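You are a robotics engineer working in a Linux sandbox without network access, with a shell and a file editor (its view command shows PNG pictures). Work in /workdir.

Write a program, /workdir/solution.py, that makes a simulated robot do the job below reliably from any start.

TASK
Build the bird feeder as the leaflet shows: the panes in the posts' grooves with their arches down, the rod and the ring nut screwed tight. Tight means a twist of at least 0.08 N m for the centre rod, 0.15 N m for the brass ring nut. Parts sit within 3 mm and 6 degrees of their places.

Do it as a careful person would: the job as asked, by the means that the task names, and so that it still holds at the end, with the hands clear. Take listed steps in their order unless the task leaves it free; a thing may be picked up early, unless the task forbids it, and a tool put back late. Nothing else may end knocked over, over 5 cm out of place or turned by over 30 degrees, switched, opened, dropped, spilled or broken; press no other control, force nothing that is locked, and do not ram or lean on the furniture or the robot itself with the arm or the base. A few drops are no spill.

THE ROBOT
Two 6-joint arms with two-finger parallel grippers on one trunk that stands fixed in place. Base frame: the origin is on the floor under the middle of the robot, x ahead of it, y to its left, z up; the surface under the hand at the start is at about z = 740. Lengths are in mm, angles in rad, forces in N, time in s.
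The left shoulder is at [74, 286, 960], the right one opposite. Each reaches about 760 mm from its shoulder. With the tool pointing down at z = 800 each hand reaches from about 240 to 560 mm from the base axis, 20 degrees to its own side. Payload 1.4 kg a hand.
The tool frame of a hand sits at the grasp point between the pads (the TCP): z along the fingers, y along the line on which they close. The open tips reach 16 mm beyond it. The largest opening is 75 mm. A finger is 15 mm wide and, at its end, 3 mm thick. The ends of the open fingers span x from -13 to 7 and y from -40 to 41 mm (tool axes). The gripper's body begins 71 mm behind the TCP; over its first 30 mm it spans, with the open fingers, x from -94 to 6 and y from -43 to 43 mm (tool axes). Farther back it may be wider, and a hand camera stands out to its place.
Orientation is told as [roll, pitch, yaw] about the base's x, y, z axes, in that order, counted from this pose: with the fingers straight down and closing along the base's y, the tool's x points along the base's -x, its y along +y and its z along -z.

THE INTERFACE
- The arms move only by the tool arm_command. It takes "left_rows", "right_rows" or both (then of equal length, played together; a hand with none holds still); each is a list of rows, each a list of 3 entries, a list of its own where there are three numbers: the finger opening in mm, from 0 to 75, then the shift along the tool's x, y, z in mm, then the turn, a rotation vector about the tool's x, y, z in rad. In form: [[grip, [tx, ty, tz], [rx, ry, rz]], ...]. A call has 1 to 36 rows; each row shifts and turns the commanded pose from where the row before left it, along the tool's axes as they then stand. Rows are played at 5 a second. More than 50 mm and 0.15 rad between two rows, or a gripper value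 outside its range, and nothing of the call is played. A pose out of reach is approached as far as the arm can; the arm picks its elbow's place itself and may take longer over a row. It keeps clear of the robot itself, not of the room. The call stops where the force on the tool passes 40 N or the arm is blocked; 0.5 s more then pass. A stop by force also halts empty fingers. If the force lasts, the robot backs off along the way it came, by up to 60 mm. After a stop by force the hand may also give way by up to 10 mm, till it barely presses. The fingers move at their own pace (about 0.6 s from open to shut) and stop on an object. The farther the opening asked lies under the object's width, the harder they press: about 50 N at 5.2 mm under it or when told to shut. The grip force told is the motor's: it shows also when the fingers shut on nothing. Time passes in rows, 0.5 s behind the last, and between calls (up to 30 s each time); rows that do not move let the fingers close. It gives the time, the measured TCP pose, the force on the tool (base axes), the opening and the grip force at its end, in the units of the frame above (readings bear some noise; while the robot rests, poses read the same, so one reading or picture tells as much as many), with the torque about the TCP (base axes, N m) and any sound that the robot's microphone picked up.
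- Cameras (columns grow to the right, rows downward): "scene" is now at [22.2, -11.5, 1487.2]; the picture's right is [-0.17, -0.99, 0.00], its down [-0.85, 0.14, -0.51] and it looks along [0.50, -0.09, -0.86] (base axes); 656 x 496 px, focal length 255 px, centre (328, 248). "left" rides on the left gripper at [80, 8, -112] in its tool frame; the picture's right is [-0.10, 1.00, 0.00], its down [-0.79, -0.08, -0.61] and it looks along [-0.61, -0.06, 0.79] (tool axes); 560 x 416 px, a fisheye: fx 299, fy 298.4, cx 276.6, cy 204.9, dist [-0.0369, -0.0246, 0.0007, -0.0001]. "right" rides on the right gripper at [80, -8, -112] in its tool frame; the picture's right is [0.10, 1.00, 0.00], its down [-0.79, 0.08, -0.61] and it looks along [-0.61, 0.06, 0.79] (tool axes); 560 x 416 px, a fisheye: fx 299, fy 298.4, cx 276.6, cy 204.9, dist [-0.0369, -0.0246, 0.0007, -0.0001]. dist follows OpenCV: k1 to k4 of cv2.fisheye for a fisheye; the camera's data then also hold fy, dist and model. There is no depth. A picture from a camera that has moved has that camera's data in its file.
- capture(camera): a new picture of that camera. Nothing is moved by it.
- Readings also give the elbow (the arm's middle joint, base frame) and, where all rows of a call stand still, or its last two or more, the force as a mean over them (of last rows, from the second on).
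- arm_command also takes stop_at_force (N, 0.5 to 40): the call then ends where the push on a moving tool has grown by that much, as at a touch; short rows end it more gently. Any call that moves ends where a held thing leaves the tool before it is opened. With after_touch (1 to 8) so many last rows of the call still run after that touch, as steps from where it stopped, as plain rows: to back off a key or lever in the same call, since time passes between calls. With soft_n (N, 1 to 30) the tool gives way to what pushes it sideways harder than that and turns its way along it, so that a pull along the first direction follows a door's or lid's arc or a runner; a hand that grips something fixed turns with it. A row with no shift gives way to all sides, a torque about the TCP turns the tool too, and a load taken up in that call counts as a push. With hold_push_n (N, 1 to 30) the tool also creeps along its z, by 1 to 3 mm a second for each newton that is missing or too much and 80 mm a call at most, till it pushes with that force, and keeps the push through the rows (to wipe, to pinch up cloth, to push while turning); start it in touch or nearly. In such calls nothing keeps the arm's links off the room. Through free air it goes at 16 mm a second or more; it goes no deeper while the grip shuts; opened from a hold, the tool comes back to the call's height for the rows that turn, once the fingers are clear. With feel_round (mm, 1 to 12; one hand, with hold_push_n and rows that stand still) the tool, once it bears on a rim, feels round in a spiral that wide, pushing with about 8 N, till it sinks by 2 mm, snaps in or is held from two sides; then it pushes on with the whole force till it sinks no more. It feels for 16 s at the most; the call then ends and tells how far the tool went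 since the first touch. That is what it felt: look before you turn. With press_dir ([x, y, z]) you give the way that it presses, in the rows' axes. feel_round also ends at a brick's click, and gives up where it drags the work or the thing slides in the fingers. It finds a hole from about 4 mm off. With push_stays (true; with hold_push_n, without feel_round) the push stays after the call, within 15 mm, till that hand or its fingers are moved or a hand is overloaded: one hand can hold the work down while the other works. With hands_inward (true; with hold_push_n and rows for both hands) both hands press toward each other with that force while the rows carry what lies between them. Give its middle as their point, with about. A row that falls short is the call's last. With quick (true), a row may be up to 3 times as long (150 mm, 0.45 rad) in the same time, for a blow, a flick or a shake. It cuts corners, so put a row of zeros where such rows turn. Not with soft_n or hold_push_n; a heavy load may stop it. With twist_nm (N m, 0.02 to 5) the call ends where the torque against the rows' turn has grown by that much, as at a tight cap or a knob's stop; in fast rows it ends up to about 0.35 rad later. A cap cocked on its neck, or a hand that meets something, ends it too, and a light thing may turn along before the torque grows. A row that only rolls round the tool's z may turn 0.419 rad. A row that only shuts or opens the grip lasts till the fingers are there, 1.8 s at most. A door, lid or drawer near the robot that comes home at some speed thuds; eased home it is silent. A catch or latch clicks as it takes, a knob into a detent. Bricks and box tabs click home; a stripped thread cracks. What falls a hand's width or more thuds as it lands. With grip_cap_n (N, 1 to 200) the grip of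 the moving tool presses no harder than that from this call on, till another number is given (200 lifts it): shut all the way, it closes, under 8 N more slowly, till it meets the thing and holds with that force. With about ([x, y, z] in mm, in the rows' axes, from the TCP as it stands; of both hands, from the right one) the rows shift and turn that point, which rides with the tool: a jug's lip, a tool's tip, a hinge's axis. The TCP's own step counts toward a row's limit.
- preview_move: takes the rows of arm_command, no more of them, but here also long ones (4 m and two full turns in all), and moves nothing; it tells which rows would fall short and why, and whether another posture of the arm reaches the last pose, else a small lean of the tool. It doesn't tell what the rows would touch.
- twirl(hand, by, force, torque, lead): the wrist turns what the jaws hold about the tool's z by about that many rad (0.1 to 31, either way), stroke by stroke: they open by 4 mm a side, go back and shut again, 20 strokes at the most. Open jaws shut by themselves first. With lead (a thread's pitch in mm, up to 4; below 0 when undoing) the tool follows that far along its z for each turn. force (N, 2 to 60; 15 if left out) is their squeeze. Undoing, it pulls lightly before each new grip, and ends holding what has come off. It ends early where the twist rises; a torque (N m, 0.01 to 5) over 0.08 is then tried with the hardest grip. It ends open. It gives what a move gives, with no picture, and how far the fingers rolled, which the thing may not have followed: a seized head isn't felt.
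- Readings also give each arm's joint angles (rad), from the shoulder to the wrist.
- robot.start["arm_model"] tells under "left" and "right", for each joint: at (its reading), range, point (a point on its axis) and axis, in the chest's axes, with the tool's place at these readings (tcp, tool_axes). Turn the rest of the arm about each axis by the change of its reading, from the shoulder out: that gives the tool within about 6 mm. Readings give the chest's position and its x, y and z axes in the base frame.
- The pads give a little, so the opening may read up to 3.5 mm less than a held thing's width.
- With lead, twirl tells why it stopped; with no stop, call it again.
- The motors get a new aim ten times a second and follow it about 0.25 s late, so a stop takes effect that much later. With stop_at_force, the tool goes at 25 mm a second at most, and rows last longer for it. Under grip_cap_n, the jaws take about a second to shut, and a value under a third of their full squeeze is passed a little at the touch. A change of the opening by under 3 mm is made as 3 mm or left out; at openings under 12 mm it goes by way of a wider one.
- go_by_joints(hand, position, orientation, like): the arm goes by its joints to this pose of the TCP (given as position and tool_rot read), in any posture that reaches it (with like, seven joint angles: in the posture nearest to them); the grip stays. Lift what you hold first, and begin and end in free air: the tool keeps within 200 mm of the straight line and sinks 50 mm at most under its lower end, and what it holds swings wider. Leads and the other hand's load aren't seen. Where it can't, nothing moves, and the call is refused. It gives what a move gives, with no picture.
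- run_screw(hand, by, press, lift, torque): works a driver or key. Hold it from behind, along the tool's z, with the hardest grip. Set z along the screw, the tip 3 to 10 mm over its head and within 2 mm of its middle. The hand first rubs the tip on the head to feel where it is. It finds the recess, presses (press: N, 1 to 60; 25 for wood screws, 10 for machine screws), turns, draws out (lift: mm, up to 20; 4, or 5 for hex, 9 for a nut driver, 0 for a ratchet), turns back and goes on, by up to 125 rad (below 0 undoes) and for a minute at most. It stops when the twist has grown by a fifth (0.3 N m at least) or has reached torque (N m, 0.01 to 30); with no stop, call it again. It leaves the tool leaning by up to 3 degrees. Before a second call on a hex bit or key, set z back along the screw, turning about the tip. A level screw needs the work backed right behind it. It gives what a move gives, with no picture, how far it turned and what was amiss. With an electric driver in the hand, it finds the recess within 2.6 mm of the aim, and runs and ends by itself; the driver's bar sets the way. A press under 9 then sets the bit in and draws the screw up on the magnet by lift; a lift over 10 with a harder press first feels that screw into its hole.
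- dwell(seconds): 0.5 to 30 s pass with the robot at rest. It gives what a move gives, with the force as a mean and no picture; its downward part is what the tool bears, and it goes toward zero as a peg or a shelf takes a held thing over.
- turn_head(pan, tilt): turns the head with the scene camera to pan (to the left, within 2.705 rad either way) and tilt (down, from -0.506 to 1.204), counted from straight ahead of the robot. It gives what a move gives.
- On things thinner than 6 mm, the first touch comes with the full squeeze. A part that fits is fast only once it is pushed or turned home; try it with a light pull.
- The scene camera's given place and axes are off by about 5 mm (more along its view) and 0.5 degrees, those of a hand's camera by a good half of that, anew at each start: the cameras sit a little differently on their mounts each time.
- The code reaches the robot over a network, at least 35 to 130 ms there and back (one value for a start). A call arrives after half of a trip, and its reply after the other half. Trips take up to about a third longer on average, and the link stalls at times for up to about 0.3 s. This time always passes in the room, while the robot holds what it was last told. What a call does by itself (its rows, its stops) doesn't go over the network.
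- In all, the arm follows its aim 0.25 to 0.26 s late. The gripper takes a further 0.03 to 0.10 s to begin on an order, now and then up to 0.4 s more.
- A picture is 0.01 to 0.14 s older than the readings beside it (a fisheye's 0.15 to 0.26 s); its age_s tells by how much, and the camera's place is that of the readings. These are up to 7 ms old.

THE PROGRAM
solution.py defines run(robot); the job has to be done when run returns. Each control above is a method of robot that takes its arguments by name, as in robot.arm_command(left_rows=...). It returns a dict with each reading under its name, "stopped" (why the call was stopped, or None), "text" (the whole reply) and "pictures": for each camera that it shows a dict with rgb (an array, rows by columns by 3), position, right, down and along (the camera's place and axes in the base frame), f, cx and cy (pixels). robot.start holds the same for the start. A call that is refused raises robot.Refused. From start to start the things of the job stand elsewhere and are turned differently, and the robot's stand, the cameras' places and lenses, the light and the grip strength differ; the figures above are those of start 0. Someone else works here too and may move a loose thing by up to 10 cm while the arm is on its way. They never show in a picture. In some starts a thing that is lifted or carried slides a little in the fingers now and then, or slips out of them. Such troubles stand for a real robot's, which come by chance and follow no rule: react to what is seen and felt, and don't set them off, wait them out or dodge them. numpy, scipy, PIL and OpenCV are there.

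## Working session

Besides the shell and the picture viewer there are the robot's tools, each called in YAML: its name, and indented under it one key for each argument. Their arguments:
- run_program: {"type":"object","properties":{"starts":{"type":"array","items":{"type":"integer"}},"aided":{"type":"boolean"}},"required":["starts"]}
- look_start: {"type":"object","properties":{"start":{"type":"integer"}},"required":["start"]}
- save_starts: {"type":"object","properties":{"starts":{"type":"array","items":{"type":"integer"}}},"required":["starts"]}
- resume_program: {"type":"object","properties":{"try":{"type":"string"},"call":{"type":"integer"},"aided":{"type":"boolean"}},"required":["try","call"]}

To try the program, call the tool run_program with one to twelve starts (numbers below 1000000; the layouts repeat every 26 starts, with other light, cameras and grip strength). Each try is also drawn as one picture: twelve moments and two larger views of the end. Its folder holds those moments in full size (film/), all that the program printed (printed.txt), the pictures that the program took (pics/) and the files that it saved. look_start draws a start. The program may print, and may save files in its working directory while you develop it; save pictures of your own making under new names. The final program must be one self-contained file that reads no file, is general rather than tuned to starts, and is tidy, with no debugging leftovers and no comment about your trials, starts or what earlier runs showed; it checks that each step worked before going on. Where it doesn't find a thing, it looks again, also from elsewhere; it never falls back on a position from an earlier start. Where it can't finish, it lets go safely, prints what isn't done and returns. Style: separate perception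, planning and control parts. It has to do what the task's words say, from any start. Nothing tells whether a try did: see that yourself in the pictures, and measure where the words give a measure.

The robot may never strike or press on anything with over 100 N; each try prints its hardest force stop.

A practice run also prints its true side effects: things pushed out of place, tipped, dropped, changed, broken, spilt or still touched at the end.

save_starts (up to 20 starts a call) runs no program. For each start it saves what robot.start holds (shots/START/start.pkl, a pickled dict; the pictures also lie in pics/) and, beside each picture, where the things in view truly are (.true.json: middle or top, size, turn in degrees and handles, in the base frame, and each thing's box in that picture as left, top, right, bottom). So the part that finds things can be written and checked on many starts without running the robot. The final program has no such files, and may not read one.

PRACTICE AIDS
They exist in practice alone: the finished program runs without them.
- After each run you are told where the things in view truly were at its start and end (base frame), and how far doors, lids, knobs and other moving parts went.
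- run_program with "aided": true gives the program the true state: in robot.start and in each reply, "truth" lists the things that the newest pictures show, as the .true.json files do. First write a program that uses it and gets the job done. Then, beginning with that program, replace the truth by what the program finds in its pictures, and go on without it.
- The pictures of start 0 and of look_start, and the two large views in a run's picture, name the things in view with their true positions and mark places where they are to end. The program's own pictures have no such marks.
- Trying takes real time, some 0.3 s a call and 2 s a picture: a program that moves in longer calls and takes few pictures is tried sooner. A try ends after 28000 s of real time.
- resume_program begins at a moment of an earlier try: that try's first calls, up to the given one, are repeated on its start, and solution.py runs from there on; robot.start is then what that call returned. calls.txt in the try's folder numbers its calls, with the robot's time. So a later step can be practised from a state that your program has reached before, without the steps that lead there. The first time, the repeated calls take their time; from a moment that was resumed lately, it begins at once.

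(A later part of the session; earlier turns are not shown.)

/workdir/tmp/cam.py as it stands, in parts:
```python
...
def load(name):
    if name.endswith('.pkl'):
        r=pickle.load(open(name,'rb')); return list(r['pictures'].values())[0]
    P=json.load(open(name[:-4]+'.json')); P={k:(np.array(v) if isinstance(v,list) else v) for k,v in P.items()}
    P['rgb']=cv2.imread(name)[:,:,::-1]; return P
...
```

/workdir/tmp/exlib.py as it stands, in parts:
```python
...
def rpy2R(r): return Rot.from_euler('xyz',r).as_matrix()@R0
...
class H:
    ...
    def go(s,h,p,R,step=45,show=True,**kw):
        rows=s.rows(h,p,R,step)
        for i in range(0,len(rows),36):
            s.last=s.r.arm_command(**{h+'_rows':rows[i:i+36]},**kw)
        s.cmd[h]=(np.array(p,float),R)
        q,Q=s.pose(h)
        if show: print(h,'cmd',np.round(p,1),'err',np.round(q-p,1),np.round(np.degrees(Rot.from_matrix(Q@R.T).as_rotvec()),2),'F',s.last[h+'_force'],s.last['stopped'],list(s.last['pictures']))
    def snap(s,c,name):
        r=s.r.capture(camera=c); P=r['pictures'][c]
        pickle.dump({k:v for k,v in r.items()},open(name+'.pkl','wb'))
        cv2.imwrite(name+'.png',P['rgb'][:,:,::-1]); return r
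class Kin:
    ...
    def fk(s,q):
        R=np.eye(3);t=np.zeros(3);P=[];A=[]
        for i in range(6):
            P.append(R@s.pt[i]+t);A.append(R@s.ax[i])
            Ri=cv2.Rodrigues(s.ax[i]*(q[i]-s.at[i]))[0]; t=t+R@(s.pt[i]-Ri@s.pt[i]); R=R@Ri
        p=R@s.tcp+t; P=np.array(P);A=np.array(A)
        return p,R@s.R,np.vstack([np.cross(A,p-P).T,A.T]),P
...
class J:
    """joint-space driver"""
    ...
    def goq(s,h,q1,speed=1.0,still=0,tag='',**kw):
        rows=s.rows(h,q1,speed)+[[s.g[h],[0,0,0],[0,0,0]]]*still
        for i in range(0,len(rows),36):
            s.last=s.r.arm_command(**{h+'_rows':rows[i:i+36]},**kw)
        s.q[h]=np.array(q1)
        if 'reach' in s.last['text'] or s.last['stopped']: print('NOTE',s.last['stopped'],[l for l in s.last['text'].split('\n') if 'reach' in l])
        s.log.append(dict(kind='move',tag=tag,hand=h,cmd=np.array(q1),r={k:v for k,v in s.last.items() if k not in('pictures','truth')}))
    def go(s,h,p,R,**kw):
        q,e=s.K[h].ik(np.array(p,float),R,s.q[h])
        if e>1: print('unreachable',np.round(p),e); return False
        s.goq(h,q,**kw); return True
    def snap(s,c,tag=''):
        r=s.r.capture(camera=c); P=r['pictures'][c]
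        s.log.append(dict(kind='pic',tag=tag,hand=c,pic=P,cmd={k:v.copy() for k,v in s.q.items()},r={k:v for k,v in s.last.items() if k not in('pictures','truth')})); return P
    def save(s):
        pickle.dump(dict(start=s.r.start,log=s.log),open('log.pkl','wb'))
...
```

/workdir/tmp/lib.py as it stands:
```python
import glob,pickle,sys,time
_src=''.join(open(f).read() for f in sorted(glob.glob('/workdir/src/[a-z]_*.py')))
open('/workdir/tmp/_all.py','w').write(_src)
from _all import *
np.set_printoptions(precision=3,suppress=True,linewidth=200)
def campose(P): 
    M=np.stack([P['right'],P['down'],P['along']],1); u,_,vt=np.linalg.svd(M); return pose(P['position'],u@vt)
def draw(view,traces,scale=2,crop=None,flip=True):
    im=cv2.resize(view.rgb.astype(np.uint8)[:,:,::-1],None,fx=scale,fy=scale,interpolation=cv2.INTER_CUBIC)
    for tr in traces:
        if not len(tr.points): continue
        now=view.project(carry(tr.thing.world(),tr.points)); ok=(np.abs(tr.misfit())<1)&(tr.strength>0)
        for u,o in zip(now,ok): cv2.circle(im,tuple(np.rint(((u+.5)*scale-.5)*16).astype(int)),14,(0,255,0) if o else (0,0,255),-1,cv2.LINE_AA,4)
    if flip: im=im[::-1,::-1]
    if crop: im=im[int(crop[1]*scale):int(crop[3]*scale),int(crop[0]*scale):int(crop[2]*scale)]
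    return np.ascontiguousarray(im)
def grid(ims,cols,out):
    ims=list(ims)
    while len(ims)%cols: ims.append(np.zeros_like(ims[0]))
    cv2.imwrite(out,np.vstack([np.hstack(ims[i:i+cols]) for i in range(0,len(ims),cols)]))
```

```bash
cd /workdir/tmp; cut -c1-230 ../runs/006_start1/printed.txt | uniq -c | head -30; cat > an10.py <<'E'
from exlib import *
np.set_printoptions(precision=1,suppress=True,linewidth=200)
D=pickle.load(open('../runs/006_start1/log.pkl','rb')); h='right'; K=Kin(D['start'],h)
M=[L for L in D['log'] if L['kind']=='move' and L['hand']==h]; q0=M[0]['cmd']
for L in M[:45]:
    r=L['r']; q=np.array(r[h+'_joint angles'])[K.k]
    print(L['tag'],r['time'],'%5.1f'%((L['cmd']-q0)[0]*1e3),(q-q0)*1e3,r[h+'_force'])
for L in M:
    if L['tag'].startswith('press'):
        r=L['r']; q=np.array(r[h+'_joint angles'])[K.k]; print(L['tag'],K.fk(L['cmd'])[0][2].round(),r[h+'_position'],r[h+'_tool_rot'],r.get(h+'_mean force'))
E
python3 an10.py | head -80
```

```text
      1 small 28.750367403030396
      1 NOTE None ["right hand out of reach, approached as far as the arm can: row 2 (row 2: the arm would meet the robot's body; short by 18.0 mm and 0.0 rad)"]
      1 NOTE None ["right hand out of reach, approached as far as the arm can: row 1 (row 1: the arm would meet the robot's body; short by 10.0 mm and 0.0 rad)"]
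      5 NOTE None ["right hand out of reach, approached as far as the arm can: row 1 (row 1: the arm would meet the robot's body; short by 3.0 mm and 0.0 rad)"]
      1 press 70.43142557144165
      1 unreachable [300 -80 830] 29.130228953382
      1 time: 135.7
      1 left_position: [329.0, 121.3, 900.1]
      1 left_tool_rot: [-0.002, -0.7, -1.496]
      1 left_force: [-0.1, 0.9, 0.0]
      1 left_moment: [0.0, 0.05, -0.01]
      1 left_finger_gap: 74.9
      1 left_grip_force: 0.0
      1 left_joint angles: [0.38, 0.024, 0.0, 2.19, 0.574, 0.953, -1.002]
      1 left_elbow: [85.0, 289.9, 1224.1]
      1 right_position: [263.5, -278.9, 808.3]
      1 right_tool_rot: [0.0, 0.014, 0.0]
      1 right_force: [1.0, -0.9, 0.9]
      1 right_moment: [0.0, 0.05, -0.04]
      1 right_finger_gap: 0.0
      1 right_grip_force: 42.8
      1 right_joint angles: [0.086, 0.18, 0.0, 2.381, 0.595, 1.571, 0.086]
      1 right_elbow: [127.0, -294.1, 1220.1]
      1 right joints allow a turn about the tool's z of: [2.094, -2.269]
      1 chest position: [0.2, -0.1, 959.9]
      1 chest axes: [[1.0, 0.0, 0.0], [0.0, 1.0, 0.0], [0.0, 0.0, 1.0]]
      1 head pan, tilt: [0.084, 0.997]
      1 [263.4, -279.1, 808.2] [0.4, -0.1, 0.5]
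      1 time: 139.4
      1 left_position: [329.1, 121.3, 900.2]
 4.1   0.0 [ 2.8  3.5 -6.1  8.6 -5.3 -1.7] [0.8, 0.1, -0.9]
small 4.9   2.0 [ 2.8  3.5 -1.1  4.6 -5.3  0.3] [1.0, 1.8, -0.3]
small 5.7   4.0 [ 4.8  3.5 -1.1  8.6  1.7  7.3] [-0.1, 0.0, -0.3]
small 6.4   6.0 [4.8 5.5 7.9 8.6 6.7 7.3] [-3.3, -2.3, -0.7]
small 7.2   8.0 [7.8 3.5 8.9 6.6 6.7 7.3] [0.3, -0.4, 0.5]
small 8.0  10.0 [ 7.8 10.5  8.9 11.6  5.7  7.3] [-0.6, -0.4, 0.0]
small 8.9  12.0 [11.8 10.5 10.9 11.6 12.7 10.3] [-1.5, -2.3, -0.1]
small 9.6  14.0 [ 9.8 12.5 12.9 15.6 10.7 10.3] [-0.3, -0.8, -0.4]
small 10.4  16.0 [ 9.8 12.5 19.9 11.6 10.7  9.3] [0.6, 1.0, 0.9]
small 11.2  18.0 [16.8 17.5 15.9 18.6 15.7 14.3] [-2.1, -0.8, 0.1]
small 12.0  20.0 [14.8 17.5 17.9 18.6 15.7 12.3] [-0.4, 0.3, 0.5]
small 12.7  18.0 [14.8 17.5 19.9 18.6 15.7 14.3] [-0.4, -0.3, -0.2]
small 13.6  16.0 [14.8 17.5 17.9 15.6 15.7 14.3] [-1.9, -2.0, -0.5]
small 14.4  14.0 [11.8 13.5 15.9 11.6 15.7 12.3] [-2.3, -0.6, -0.6]
small 15.2  12.0 [11.8 13.5 10.9 15.6 15.7 12.3] [-1.5, -0.7, -0.5]
small 15.9  10.0 [ 9.8 13.5  8.9 15.6 10.7 12.3] [-3.2, -2.5, -1.9]
small 16.7   8.0 [11.8 12.5  8.9  6.6 10.7 12.3] [0.3, -0.6, -0.7]
small 17.5   6.0 [ 9.8 12.5  3.9  8.6 10.7 10.3] [-1.5, -0.5, -1.5]
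small 18.3   4.0 [ 7.8  6.5  5.9  3.6 10.7 10.3] [-0.1, 0.4, -1.0]
small 19.0   2.0 [ 0.8  6.5  3.9  3.6  1.7 -1.7] [0.1, -0.6, -2.0]
small 19.8   0.0 [ 0.8  3.5  1.9  1.6  1.7 -1.7] [0.1, -0.3, -0.5]
small 20.6  -2.0 [ 0.8 -0.5  0.9  1.6  1.7 -1.7] [-0.1, -0.1, -0.7]
small 21.4  -4.0 [-0.2 -0.5 -3.1 -3.4  1.7 -1.7] [0.4, 0.2, -0.6]
small 22.2  -6.0 [-6.2 -1.5 -5.1 -7.4 -3.3 -3.7] [1.4, 2.3, 0.9]
small 23.0  -8.0 [-4.2 -3.5 -5.1 -7.4 -3.3 -1.7] [-1.0, -0.4, 0.4]
small 23.8 -10.0 [ -7.2  -3.5 -12.1  -5.4  -3.3  -4.7] [0.1, -0.4, -0.1]
small 24.6 -12.0 [ -7.2  -5.5 -12.1  -7.4  -3.3  -4.7] [0.2, 0.0, -0.5]
small 25.3 -14.0 [-14.2  -8.5 -12.1 -16.4 -14.3 -15.7] [-0.5, -0.1, -1.6]
small 26.1 -16.0 [-14.2 -12.5 -12.1 -16.4 -14.3 -15.7] [-0.1, 0.7, -0.4]
small 26.9 -18.0 [-16.2 -10.5 -15.1 -16.4 -14.3 -17.7] [0.0, 0.5, -0.3]
small 27.7 -20.0 [-16.2 -12.5 -20.1 -16.4 -14.3 -17.7] [-0.7, -0.3, -0.5]
small 28.4 -18.0 [-16.2 -14.5 -20.1 -16.4 -14.3 -17.7] [1.3, 0.9, -0.3]
small 29.2 -16.0 [-16.2 -14.5 -19.1 -17.4 -14.3 -17.7] [-0.8, -0.4, 0.3]
small 30.0 -14.0 [-16.2 -12.5 -17.1 -14.4 -17.3 -17.7] [0.3, 0.1, -0.1]
small 31.0 -12.0 [-11.2 -10.5 -12.1 -12.4 -10.3 -17.7] [-1.7, -3.7, -2.0]
small 31.8 -10.0 [-11.2 -12.5 -10.1 -12.4 -10.3 -15.7] [0.8, 0.8, -0.2]
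small 32.5  -8.0 [ -9.2  -3.5 -12.1  -7.4  -8.3  -6.7] [1.2, 1.0, -0.1]
small 33.3  -6.0 [-7.2 -5.5 -5.1 -9.4 -8.3 -6.7] [1.2, 1.3, 0.0]
small 34.1  -4.0 [-4.2 -3.5 -5.1 -5.4 -3.3 -4.7] [1.1, -0.4, 0.3]
small 34.9  -2.0 [-2.2 -0.5 -3.1 -0.4 -3.3 -4.7] [-1.2, -0.9, 0.0]
small 35.6   0.0 [-4.2 -1.5  0.9 -2.4 -3.3 -4.7] [0.9, 2.4, 0.0]
rest 36.4   0.0 [-2.2 -1.5  0.9 -2.4 -3.3 -4.7] [0.2, 0.5, 0.9]
rest 37.2   0.0 [-2.2 -1.5  0.9 -2.4 -3.3 -4.7] [1.1, 0.0, -0.1]
rest 38.0   0.0 [-2.2 -1.5  0.9 -2.4 -3.3 -4.7] [-0.2, 0.3, -0.1]
rest 38.7   0.0 [-2.2 -1.5  0.9 -2.4 -3.3 -4.7] [0.9, 1.1, 0.4]
press0 780.0 [259.7, -280.4, 780.1] [-0.003, -0.004, 0.002] [-0.34, 0.21, 0.62]
press0 777.0 [260.3, -280.6, 778.1] [-0.003, -0.004, 0.002] [-0.25, 0.34, 0.73]
press0 774.0 [260.3, -280.7, 774.9] [-0.003, -0.002, 0.002] [-0.67, 0.03, 0.94]
press0 771.0 [260.7, -280.6, 772.3] [-0.003, -0.004, 0.002] [-0.5, 0.11, 1.36]
press0 768.0 [260.6, -280.1, 769.2] [-0.003, -0.004, 0.002] [-0.23, -0.18, 0.44]
press0 765.0 [261.2, -280.5, 766.7] [-0.002, -0.005, 0.002] [-0.21, 0.26, 1.13]
press0 762.0 [261.2, -280.2, 763.5] [-0.003, -0.005, 0.002] [-0.16, -0.19, 0.86]
press0 759.0 [260.5, -280.5, 761.0] [-0.003, -0.004, 0.002] [-0.16, 0.16, 0.77]
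press0 756.0 [261.0, -280.5, 757.2] [-0.003, -0.005, 0.002] [-0.34, 0.1, 1.04]
press0 753.0 [261.2, -280.3, 755.4] [-0.003, -0.005, 0.002] [-0.54, -0.08, 4.21]
press0 750.0 [261.2, -280.6, 755.2] [-0.003, -0.005, 0.002] [-0.26, -0.07, 7.73]
press0 747.0 [261.3, -280.5, 755.0] [-0.004, 0.0, 0.002] [-1.13, 0.0, 11.25]
press0 744.0 [261.2, -280.4, 754.9] [-0.004, 0.0, 0.002] [-1.47, -0.11, 15.34]
press0 741.0 [261.2, -280.3, 754.9] [-0.004, 0.0, 0.002] [-1.77, -0.72, 16.64]
press0 744.0 [261.3, -280.4, 755.1] [-0.004, 0.0, 0.002] [-1.07, 0.32, 11.32]
press0 750.0 [261.3, -280.4, 755.4] [-0.004, 0.0, 0.002] [1.29, 0.21, 4.52]
press0 756.0 [261.3, -280.5, 757.4] [-0.004, -0.002, 0.002] [1.07, 0.16, -1.2]
press0 762.0 [259.7, -280.5, 763.5] [-0.002, -0.002, 0.002] [0.59, 0.36, -1.37]
press0 768.0 [257.8, -280.9, 768.8] [-0.003, 0.003, 0.002] [0.52, 0.07, -1.82]
press0 774.0 [258.2, -280.9, 774.7] [-0.003, 0.003, 0.002] [0.46, 0.17, -1.7]
press0 780.0 [259.0, -280.7, 780.7] [-0.003, 0.002, 0.002] [0.64, -0.01, -1.43]
press0 786.0 [258.4, -280.8, 786.0] [-0.003, 0.003, 0.002] [0.4, 0.01, -1.2]
press0.5 780.0 [262.6, -279.0, 809.0] [0.002, -0.486, 0.002] None
press0.5 777.0 [262.6, -279.0, 809.0] [0.002, -0.486, 0.002] [-0.22, -0.58, 0.62]
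press0.5 774.0 [262.6, -279.0, 809.0] [0.002, -0.486, 0.002] [-0.17, -0.4, 0.12]
press0.5 771.0 [262.6, -279.0, 809.0] [0.002, -0.486, 0.002] None
press0.5 768.0 [262.6, -279.0, 809.0] [0.002, -0.485, 0.002] [-0.04, -0.23, 0.7]
press0.5 765.0 [262.6, -279.0, 809.0] [0.002, -0.485, 0.002] None
press0.5 762.0 [262.6, -279.0, 809.0] [0.002, -0.485, 0.002] None
press0.5 759.0 [262.5, -279.0, 809.0] [0.002, -0.485, 0.002] None
press0.5 756.0 [263.0, -279.4, 808.4] [0.002, -0.485, 0.002] [-0.11, -0.3, 0.55]
press0.5 753.0 [263.0, -279.4, 808.4] [0.002, -0.485, 0.002] [-0.34, -0.34, 0.43]
press0.5 750.0 [263.0, -279.4, 808.4] [0.002, -0.485, 0.002] [-0.42, -0.17, 0.41]
press0.5 747.0 [263.0, -279.4, 808.4] [0.002, -0.485, 0.002] None
press0.5 744.0 [263.0, -279.4, 808.4] [0.002, -0.485, 0.002] [0.04, -0.49, 0.61]
```

```bash
cd /workdir/tmp; cat > an11.py <<'E'
from lib import *
D=pickle.load(open('../runs/006_start1/log.pkl','rb'))
Ls=[L for L in D['log'] if L['kind']=='pic']
print([(L['tag'],L['hand'],L['r'][L['hand']+'_finger_gap']) for L in Ls])
grid([np.ascontiguousarray(L['pic']['rgb'][::-1,::-1,::-1][:300,60:500]) for L in Ls[:8]],4,'a.png')
grid([np.ascontiguousarray(L['pic']['rgb'][::-1,::-1,::-1][:,:]) for L in Ls[8:13]],3,'b.png')
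E
python3 an11.py
```

```text
Traceback (most recent call last):
  File "/workdir/tmp/an11.py", line 4, in <module>
    print([(L['tag'],L['hand'],L['r'][L['hand']+'_finger_gap']) for L in Ls])
                               ~~~~~~^^^^^^^^^^^^^^^^^^^^^^^^^
KeyError: 'scene_finger_gap'
```

View /workdir/tmp/a.png

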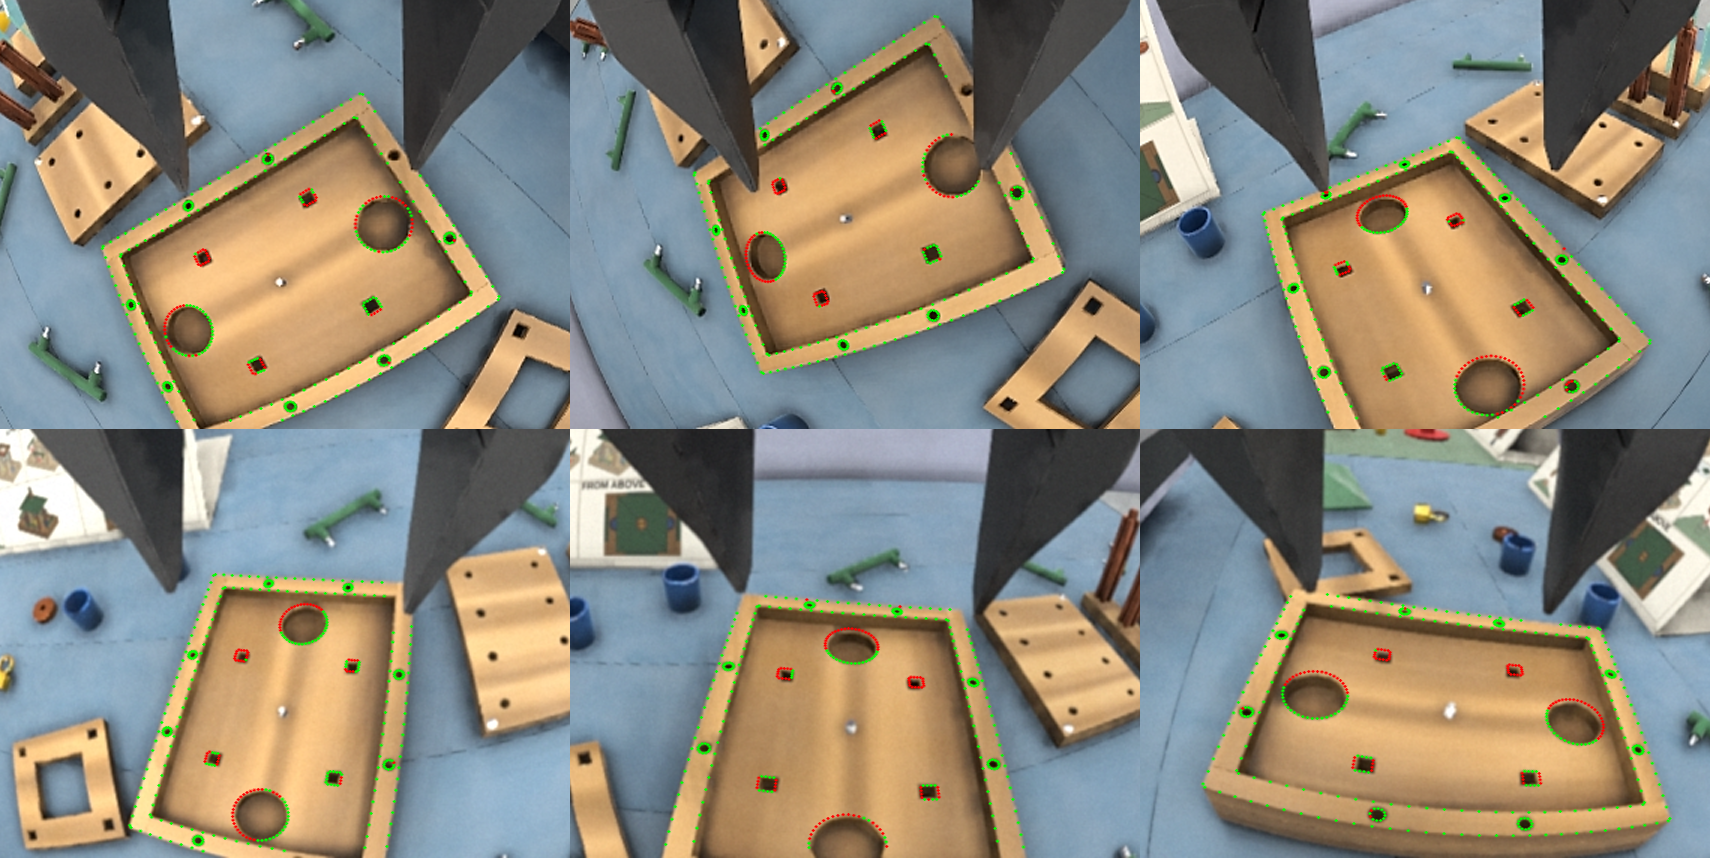

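View /workdir/tmp/b.png

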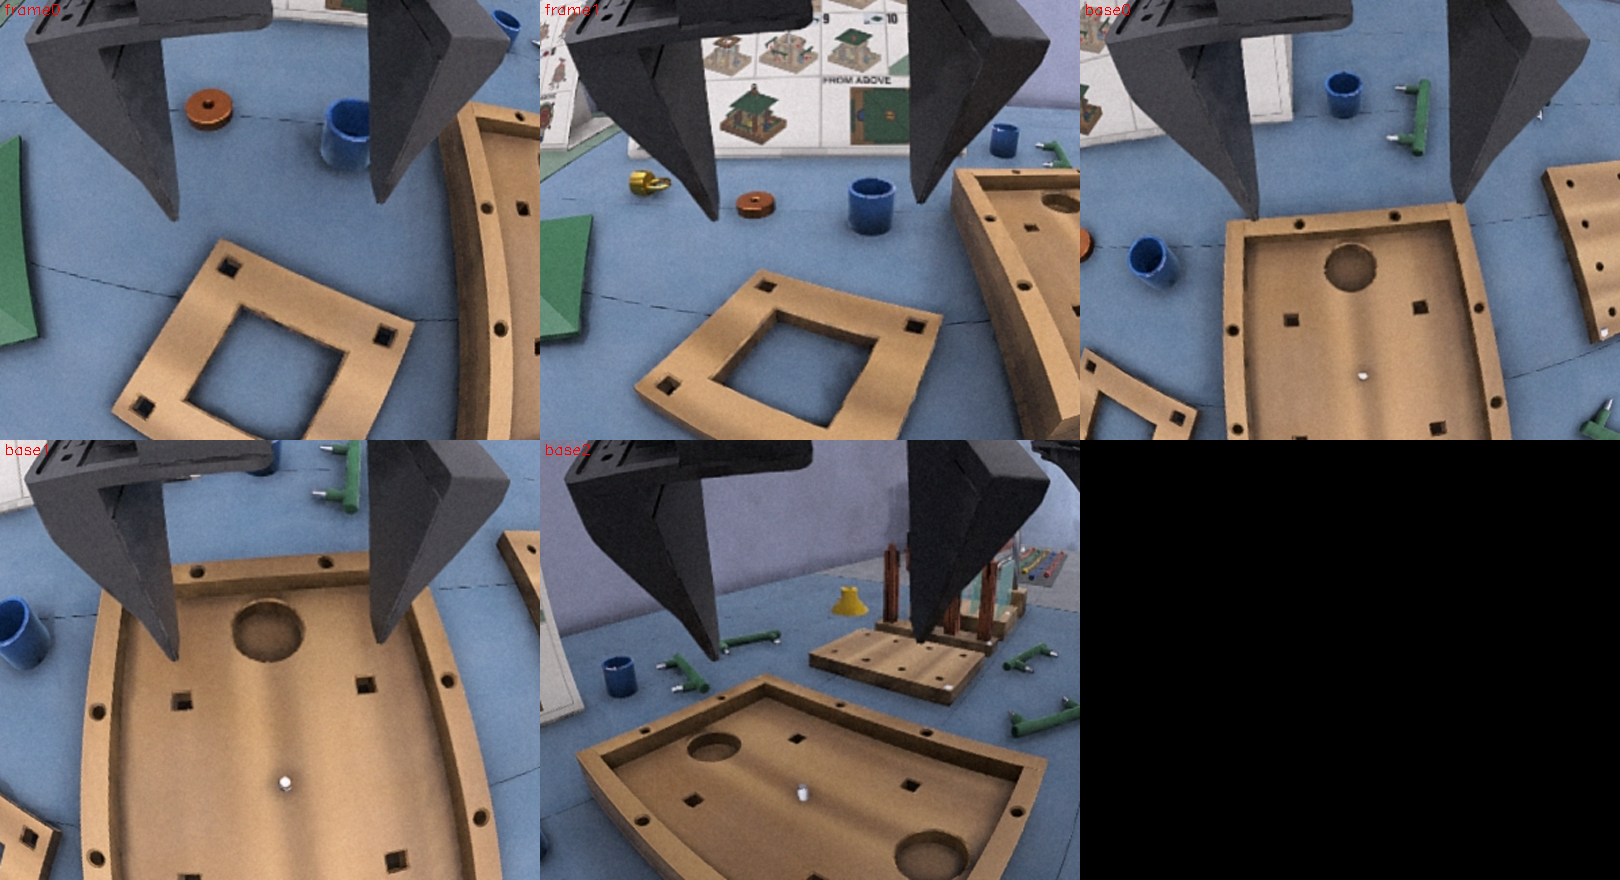

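```bash
cd /workdir/tmp; sed -i '/^print/d' an11.py; python3 an11.py
```

```text
(no output)
```

View /workdir/tmp/a.png

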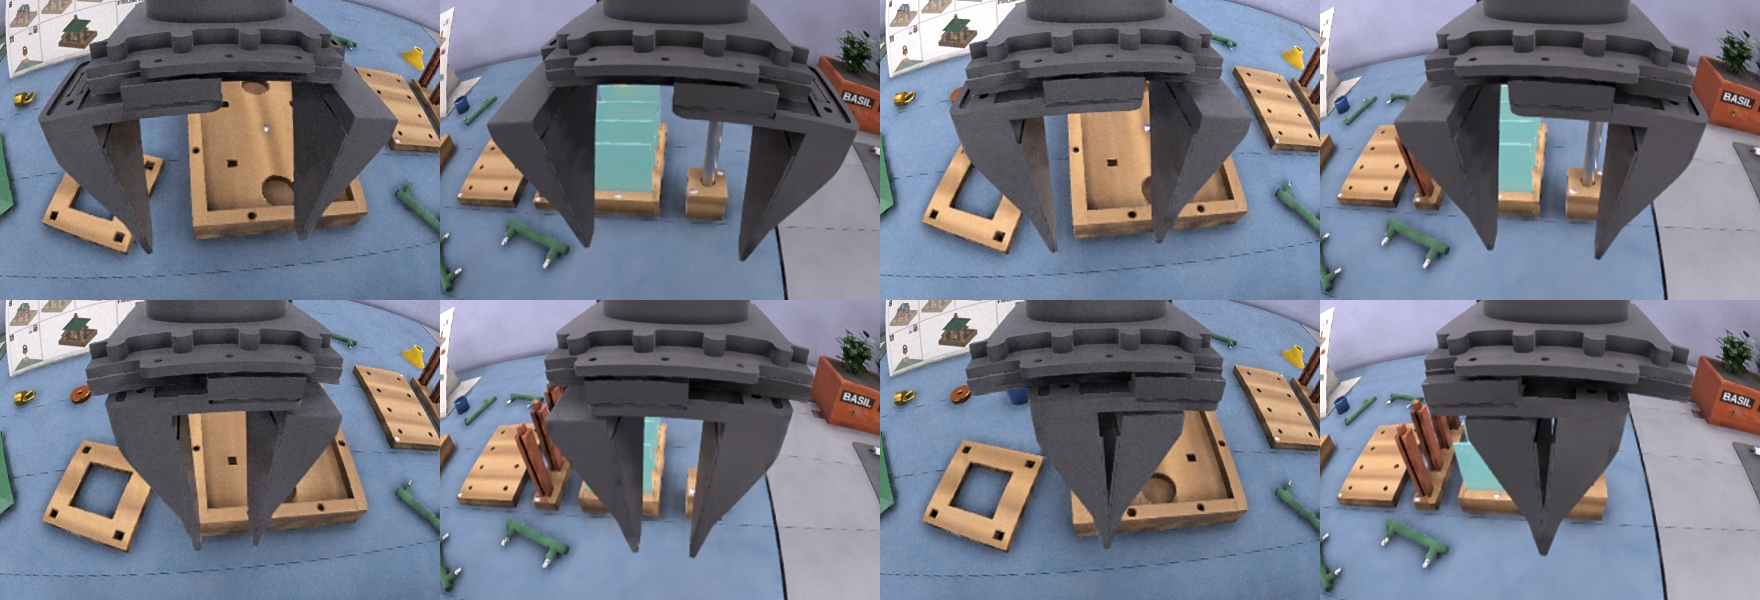

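View /workdir/tmp/b.png

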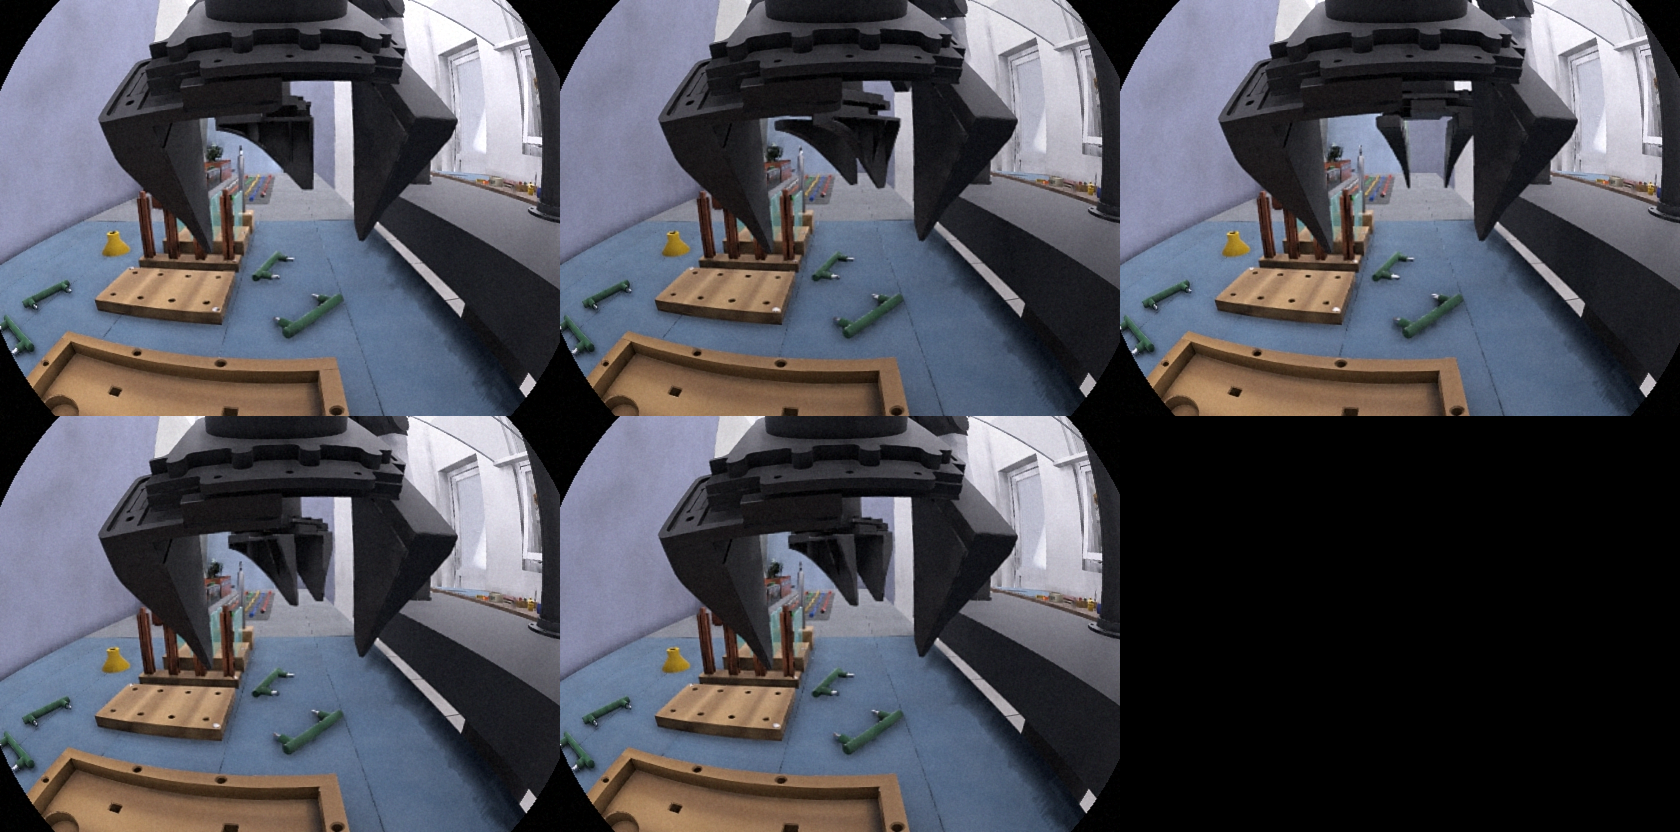

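```bash
cd /workdir; cat >> tmp/exlib.py <<'E'
def play(j,h,qs,tag='',**kw):
    K=j.K[h]; T=[K.fk(q)[:2] for q in [j.q[h]]+list(qs)]
    rows=[[j.g[h],(A[1].T@(B[0]-A[0])).tolist(),Rot.from_matrix(A[1].T@B[1]).as_rotvec().tolist()] for A,B in zip(T,T[1:])]
    j.last=j.r.arm_command(**{h+'_rows':rows},**kw); j.q[h]=np.array(qs[-1])
    if 'reach' in j.last['text'] or j.last['stopped']: print('NOTE',j.last['stopped'],[l for l in j.last['text'].split('\n') if 'reach' in l])
    j.log.append(dict(kind='move',tag=tag,hand=h,cmd=j.q[h].copy(),r={k:v for k,v in j.last.items() if k not in('pictures','truth')}))
E
cat tmp/exlib.py > solution.py; cat >> solution.py <<'E'
import time
def run(robot):
    j=J(robot); rng=np.random.default_rng(0); h='right'
    mode=round(robot.start['left_position'][1])
    j.go('left',[280,380,970],rpy2R([0,-0.3,0.3]))
    j.go(h,[280,-200,960],rpy2R([0,-0.3,0.5]))
    if mode==258:
        j.go(h,[300,-30,880],rpy2R([0,-0.3,0.5])); q=j.q[h].copy(); s=np.array([1,1,-1,1,1,1.])
        for rep in range(10):
            for name in ('plain','rand','d1','d2','ramp','d3'):
                t=q+rng.normal(0,0.004,6)
                seq={'plain':[t+.02*s]*3+[t],'rand':[t+.02*rng.choice([-1,1],6)]*3+[t],
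                 'd1':[t+a*s*(-1)**i for i,a in enumerate([.016,.013,.011,.009,.007,.006,.005,.004,.003,.002,0])],
                 'd2':[t+a*s*(-1)**i for i,a in enumerate([.012,.009,.007,.005,.004,.003,.002,0]) for _ in (0,1)],
                 'd3':[t+a*s*(-1)**i for i,a in enumerate([.02,.02,.014,.014,.008,.008,0])],
                 'ramp':[t+.02*s]*2+[t+a*s for a in np.linspace(.02,0,9)]}[name]
                play(j,h,seq,name)
    else:
        j.g[h]=0
        for n,(p,rp) in enumerate([([330,-20,0],[0,0,0.8]),([330,-20,0],[0,-0.6,0.8]),([330,-20,0],[0.5,0,0.8]),([250,-100,0],[0,0.3,1.2])]):
            R=rpy2R(rp); P=lambda z:np.array([p[0],p[1],z])-R@[0,0,16]
            j.go(h,P(850),R); j.go(h,P(765),R)
            for z in range(760,700,-6):
                j.go(h,P(z),R,tag=f'press{n}',still=3)
                if j.last.get('right_mean force',[0,0,0])[2]>13: break
            q=j.q[h].copy()
            for i in range(6):
                for d in (0.02,-0.02): j.goq(h,q+d*np.eye(6)[i],tag=f'jog{n}',still=3)
            j.go(h,P(850),R)
        j.g[h]=30; j.g['left']=14
        j.go(h,[280,-200,960],rpy2R([0,-0.3,0.5]))
        for nm,RL,RR in (('same',rpy2R([-0.785,0,0]),rpy2R([0.785,0,0])),):
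            j.go('left',np.array([330,0,900])-RL@[0,0,10],RL); j.go(h,np.array([300,0,900])-RR@[0,0,90],RR)
            for d in (40,60,70,80,90):
                print(nm,d,robot.preview_move(right_rows=[[30,[0,0,d],[0,0,0]]])['text'])
            j.snap('left','ho'); j.snap('right','ho'); j.snap('scene','ho')
            j.go(h,np.array([300,0,900])-RR@[0,0,10],RR,speed=0.3); print(j.last['text'])
            j.snap('left','ho'); j.snap('right','ho'); j.snap('scene','ho')
            j.go(h,np.array([300,0,900])-RR@[0,0,130],RR)
        RL=rpy2R([0,-0.9,-1.5]); j.go('left',[300,130,940],RL); j.g['left']=75
        j.go('left',[300,70,900],RL); j.g[h]=20
        for yaw,z in ((0,880),(0.8,880),(1.57,880),(0,830)):
            j.go(h,[290,-50,z],rpy2R([0,0,yaw]),still=3); j.snap('left',f'grip{yaw}')
    j.save()
E
```

```text
(no output)
```

run_program:
  starts: [1,18]

```text
start 1: the program ran to its end; ended at 145 s after 63 calls; force stops 0; side effects: none; picture: runs/007_start1/film.png
truly, at the start (base frame, mm): feeder base middle [413.0, 183.0, 759.0], turned 0.0 degrees; seed cone middle [665.0, -224.0, 759.0], turned -14.0 degrees; grooved post middle [416.0, -166.0, 806.0], turned 90.0 degrees; feeder pane middle [414.0, -264.0, 793.0], turned -90.0 degrees; green perch middle [305.0, -29.0, 745.0], turned -133.0 degrees; grooved post middle [462.0, -166.0, 806.0], turned 90.0 degrees; feeder pane middle [454.0, -264.0, 793.0], turned -90.0 degrees; green perch middle [671.0, -7.0, 745.0], turned 70.0 degrees; grooved post middle [508.0, -166.0, 806.0], turned 90.0 degrees; feeder pane middle [494.0, -264.0, 793.0], turned -90.0 degrees; green perch middle [657.0, 110.0, 745.0], turned -16.0 degrees; grooved post middle [554.0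, -166.0, 806.0], turned 90.0 degrees; feeder pane middle [534.0, -264.0, 793.0], turned -90.0 degrees; green perch middle [344.0, -161.0, 745.0], turned 71.0 degrees; top frame middle [354.0, 378.0, 746.0], turned 70.0 degrees; blue water cup middle [676.0, 174.0, 757.0], turned -79.0 degrees
truly, at the end (base frame, mm): feeder base middle [413.0, 183.0, 759.0], turned 0.0 degrees; seed cone middle [665.0, -224.0, 759.0], turned -14.0 degrees; grooved post middle [416.0, -166.0, 806.0], turned 90.0 degrees; feeder pane middle [414.0, -264.0, 793.0], turned -90.0 degrees; green perch middle [305.0, -29.0, 745.0], turned -133.0 degrees; grooved post middle [462.0, -166.0, 806.0], turned 90.0 degrees; feeder pane middle [454.0, -264.0, 793.0], turned -90.0 degrees; green perch middle [671.0, -7.0, 745.0], turned 70.0 degrees; grooved post middle [508.0, -166.0, 806.0], turned 90.0 degrees; feeder pane middle [494.0, -264.0, 793.0], turned -90.0 degrees; green perch middle [657.0, 110.0, 745.0], turned -16.0 degrees; grooved post middle [554.0, -166.0, 806.0], turned 90.0 degrees; feeder pane middle [534.0, -264.0, 793.0], turned -90.0 degrees; green perch middle [344.0, -161.0, 745.0], turned 71.0 degrees; top frame middle [354.0, 378.0, 746.0], turned 70.0 degrees; blue water cup middle [676.0, 174.0, 757.0], turned -79.0 degrees

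start 18: the program ran to its end; ended at 160 s after 122 calls; force stops 0; side effects: none; picture: runs/007_start18/film.png
truly, at the start (base frame, mm): feeder base middle [475.0, 43.0, 759.0], turned -93.0 degrees; seed cone middle [287.0, -416.0, 759.0], turned 90.0 degrees; grooved post middle [416.0, -266.0, 806.0], turned 90.0 degrees; feeder pane middle [414.0, -364.0, 793.0], turned -90.0 degrees; green perch middle [656.0, -317.0, 745.0], turned 58.0 degrees; grooved post middle [462.0, -266.0, 806.0], turned 90.0 degrees; feeder pane middle [454.0, -364.0, 793.0], turned -90.0 degrees; green perch middle [225.0, -237.0, 745.0], turned 127.0 degrees; grooved post middle [508.0, -266.0, 806.0], turned 90.0 degrees; feeder pane middle [494.0, -364.0, 793.0], turned -90.0 degrees; green perch middle [704.0, 35.0, 745.0], turned -44.0 degrees; grooved post middle [554.0, -266.0, 806.0], turned 90.0 degrees; feeder pane middle [534.0, -364.0, 793.0], turned -90.0 degrees; green perch middle [685.0, -152.0, 745.0], turned -43.0 degrees; top frame middle [402.0, 257.0, 746.0], turned -82.0 degrees; blue water cup middle [542.0, 218.0, 757.0], turned -76.0 degrees
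truly, at the end (base frame, mm): feeder base middle [475.0, 43.0, 759.0], turned -93.0 degrees; seed cone middle [287.0, -416.0, 759.0], turned 90.0 degrees; grooved post middle [416.0, -266.0, 806.0], turned 90.0 degrees; feeder pane middle [414.0, -364.0, 793.0], turned -90.0 degrees; green perch middle [656.0, -317.0, 745.0], turned 58.0 degrees; grooved post middle [462.0, -266.0, 806.0], turned 90.0 degrees; feeder pane middle [454.0, -364.0, 793.0], turned -90.0 degrees; green perch middle [225.0, -237.0, 745.0], turned 127.0 degrees; grooved post middle [508.0, -266.0, 806.0], turned 90.0 degrees; feeder pane middle [494.0, -364.0, 793.0], turned -90.0 degrees; green perch middle [704.0, 35.0, 745.0], turned -44.0 degrees; grooved post middle [554.0, -266.0, 806.0], turned 90.0 degrees; feeder pane middle [534.0, -364.0, 793.0], turned -90.0 degrees; green perch middle [685.0, -152.0, 745.0], turned -43.0 degrees; top frame middle [402.0, 257.0, 746.0], turned -82.0 degrees; blue water cup middle [542.0, 218.0, 757.0], turned -76.0 degrees
same 40 every row is in reach
same 60 every row is in reach
same 70 every row is in reach
same 80 every row is in reach
same 90 every row is in reach
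time: 145.3
left_position: [328.0, 5.2, 906.7]
left_tool_rot: [-0.78, -0.009, 0.004]
left_force: [-1.2, 0.8, 0.9]
left_moment: [-0.01, -0.04, 0.02]
left_finger_gap: 14.3
left_grip_force: 0.0
left_joint angles: [0.52, 0.318, 0.0, 1.988, 0.372, 0.918, 0.677]
left_elbow: [149.1, 248.9, 1211.1]
right_position: [300.9, -7.6, 908.4]
right_tool_rot: [0.789, -0.003, 0.002]
right_force: [0.9, -0.9, 1.2]
right_moment: [-0.02, 0.06, 0.0]
right_finger_gap: 30.0
right_grip_force: 0.0
right_joint angles: [0.55, 0.232, 0.0, 2.101, 0.323, 0.922, 0.712]
right_elbow: [129.1, -258.0, 1216.8]
right joints allow a turn about the tool's z of: [1.222, -2.967]
chest position: [0.1, 0.1, 960.1]
chest axes: [[1.0, 0.0, 0.0], [0.0, 1.0, 0.0], [0.0, 0.0, 1.0]]
head pan, tilt: [0.054, 0.97]
NOTE None ['right hand out of reach, approached as far as the arm can: row 2 (row 2: the arm would meet the other arm; short by 6.0 mm and 0.14 rad)']
```

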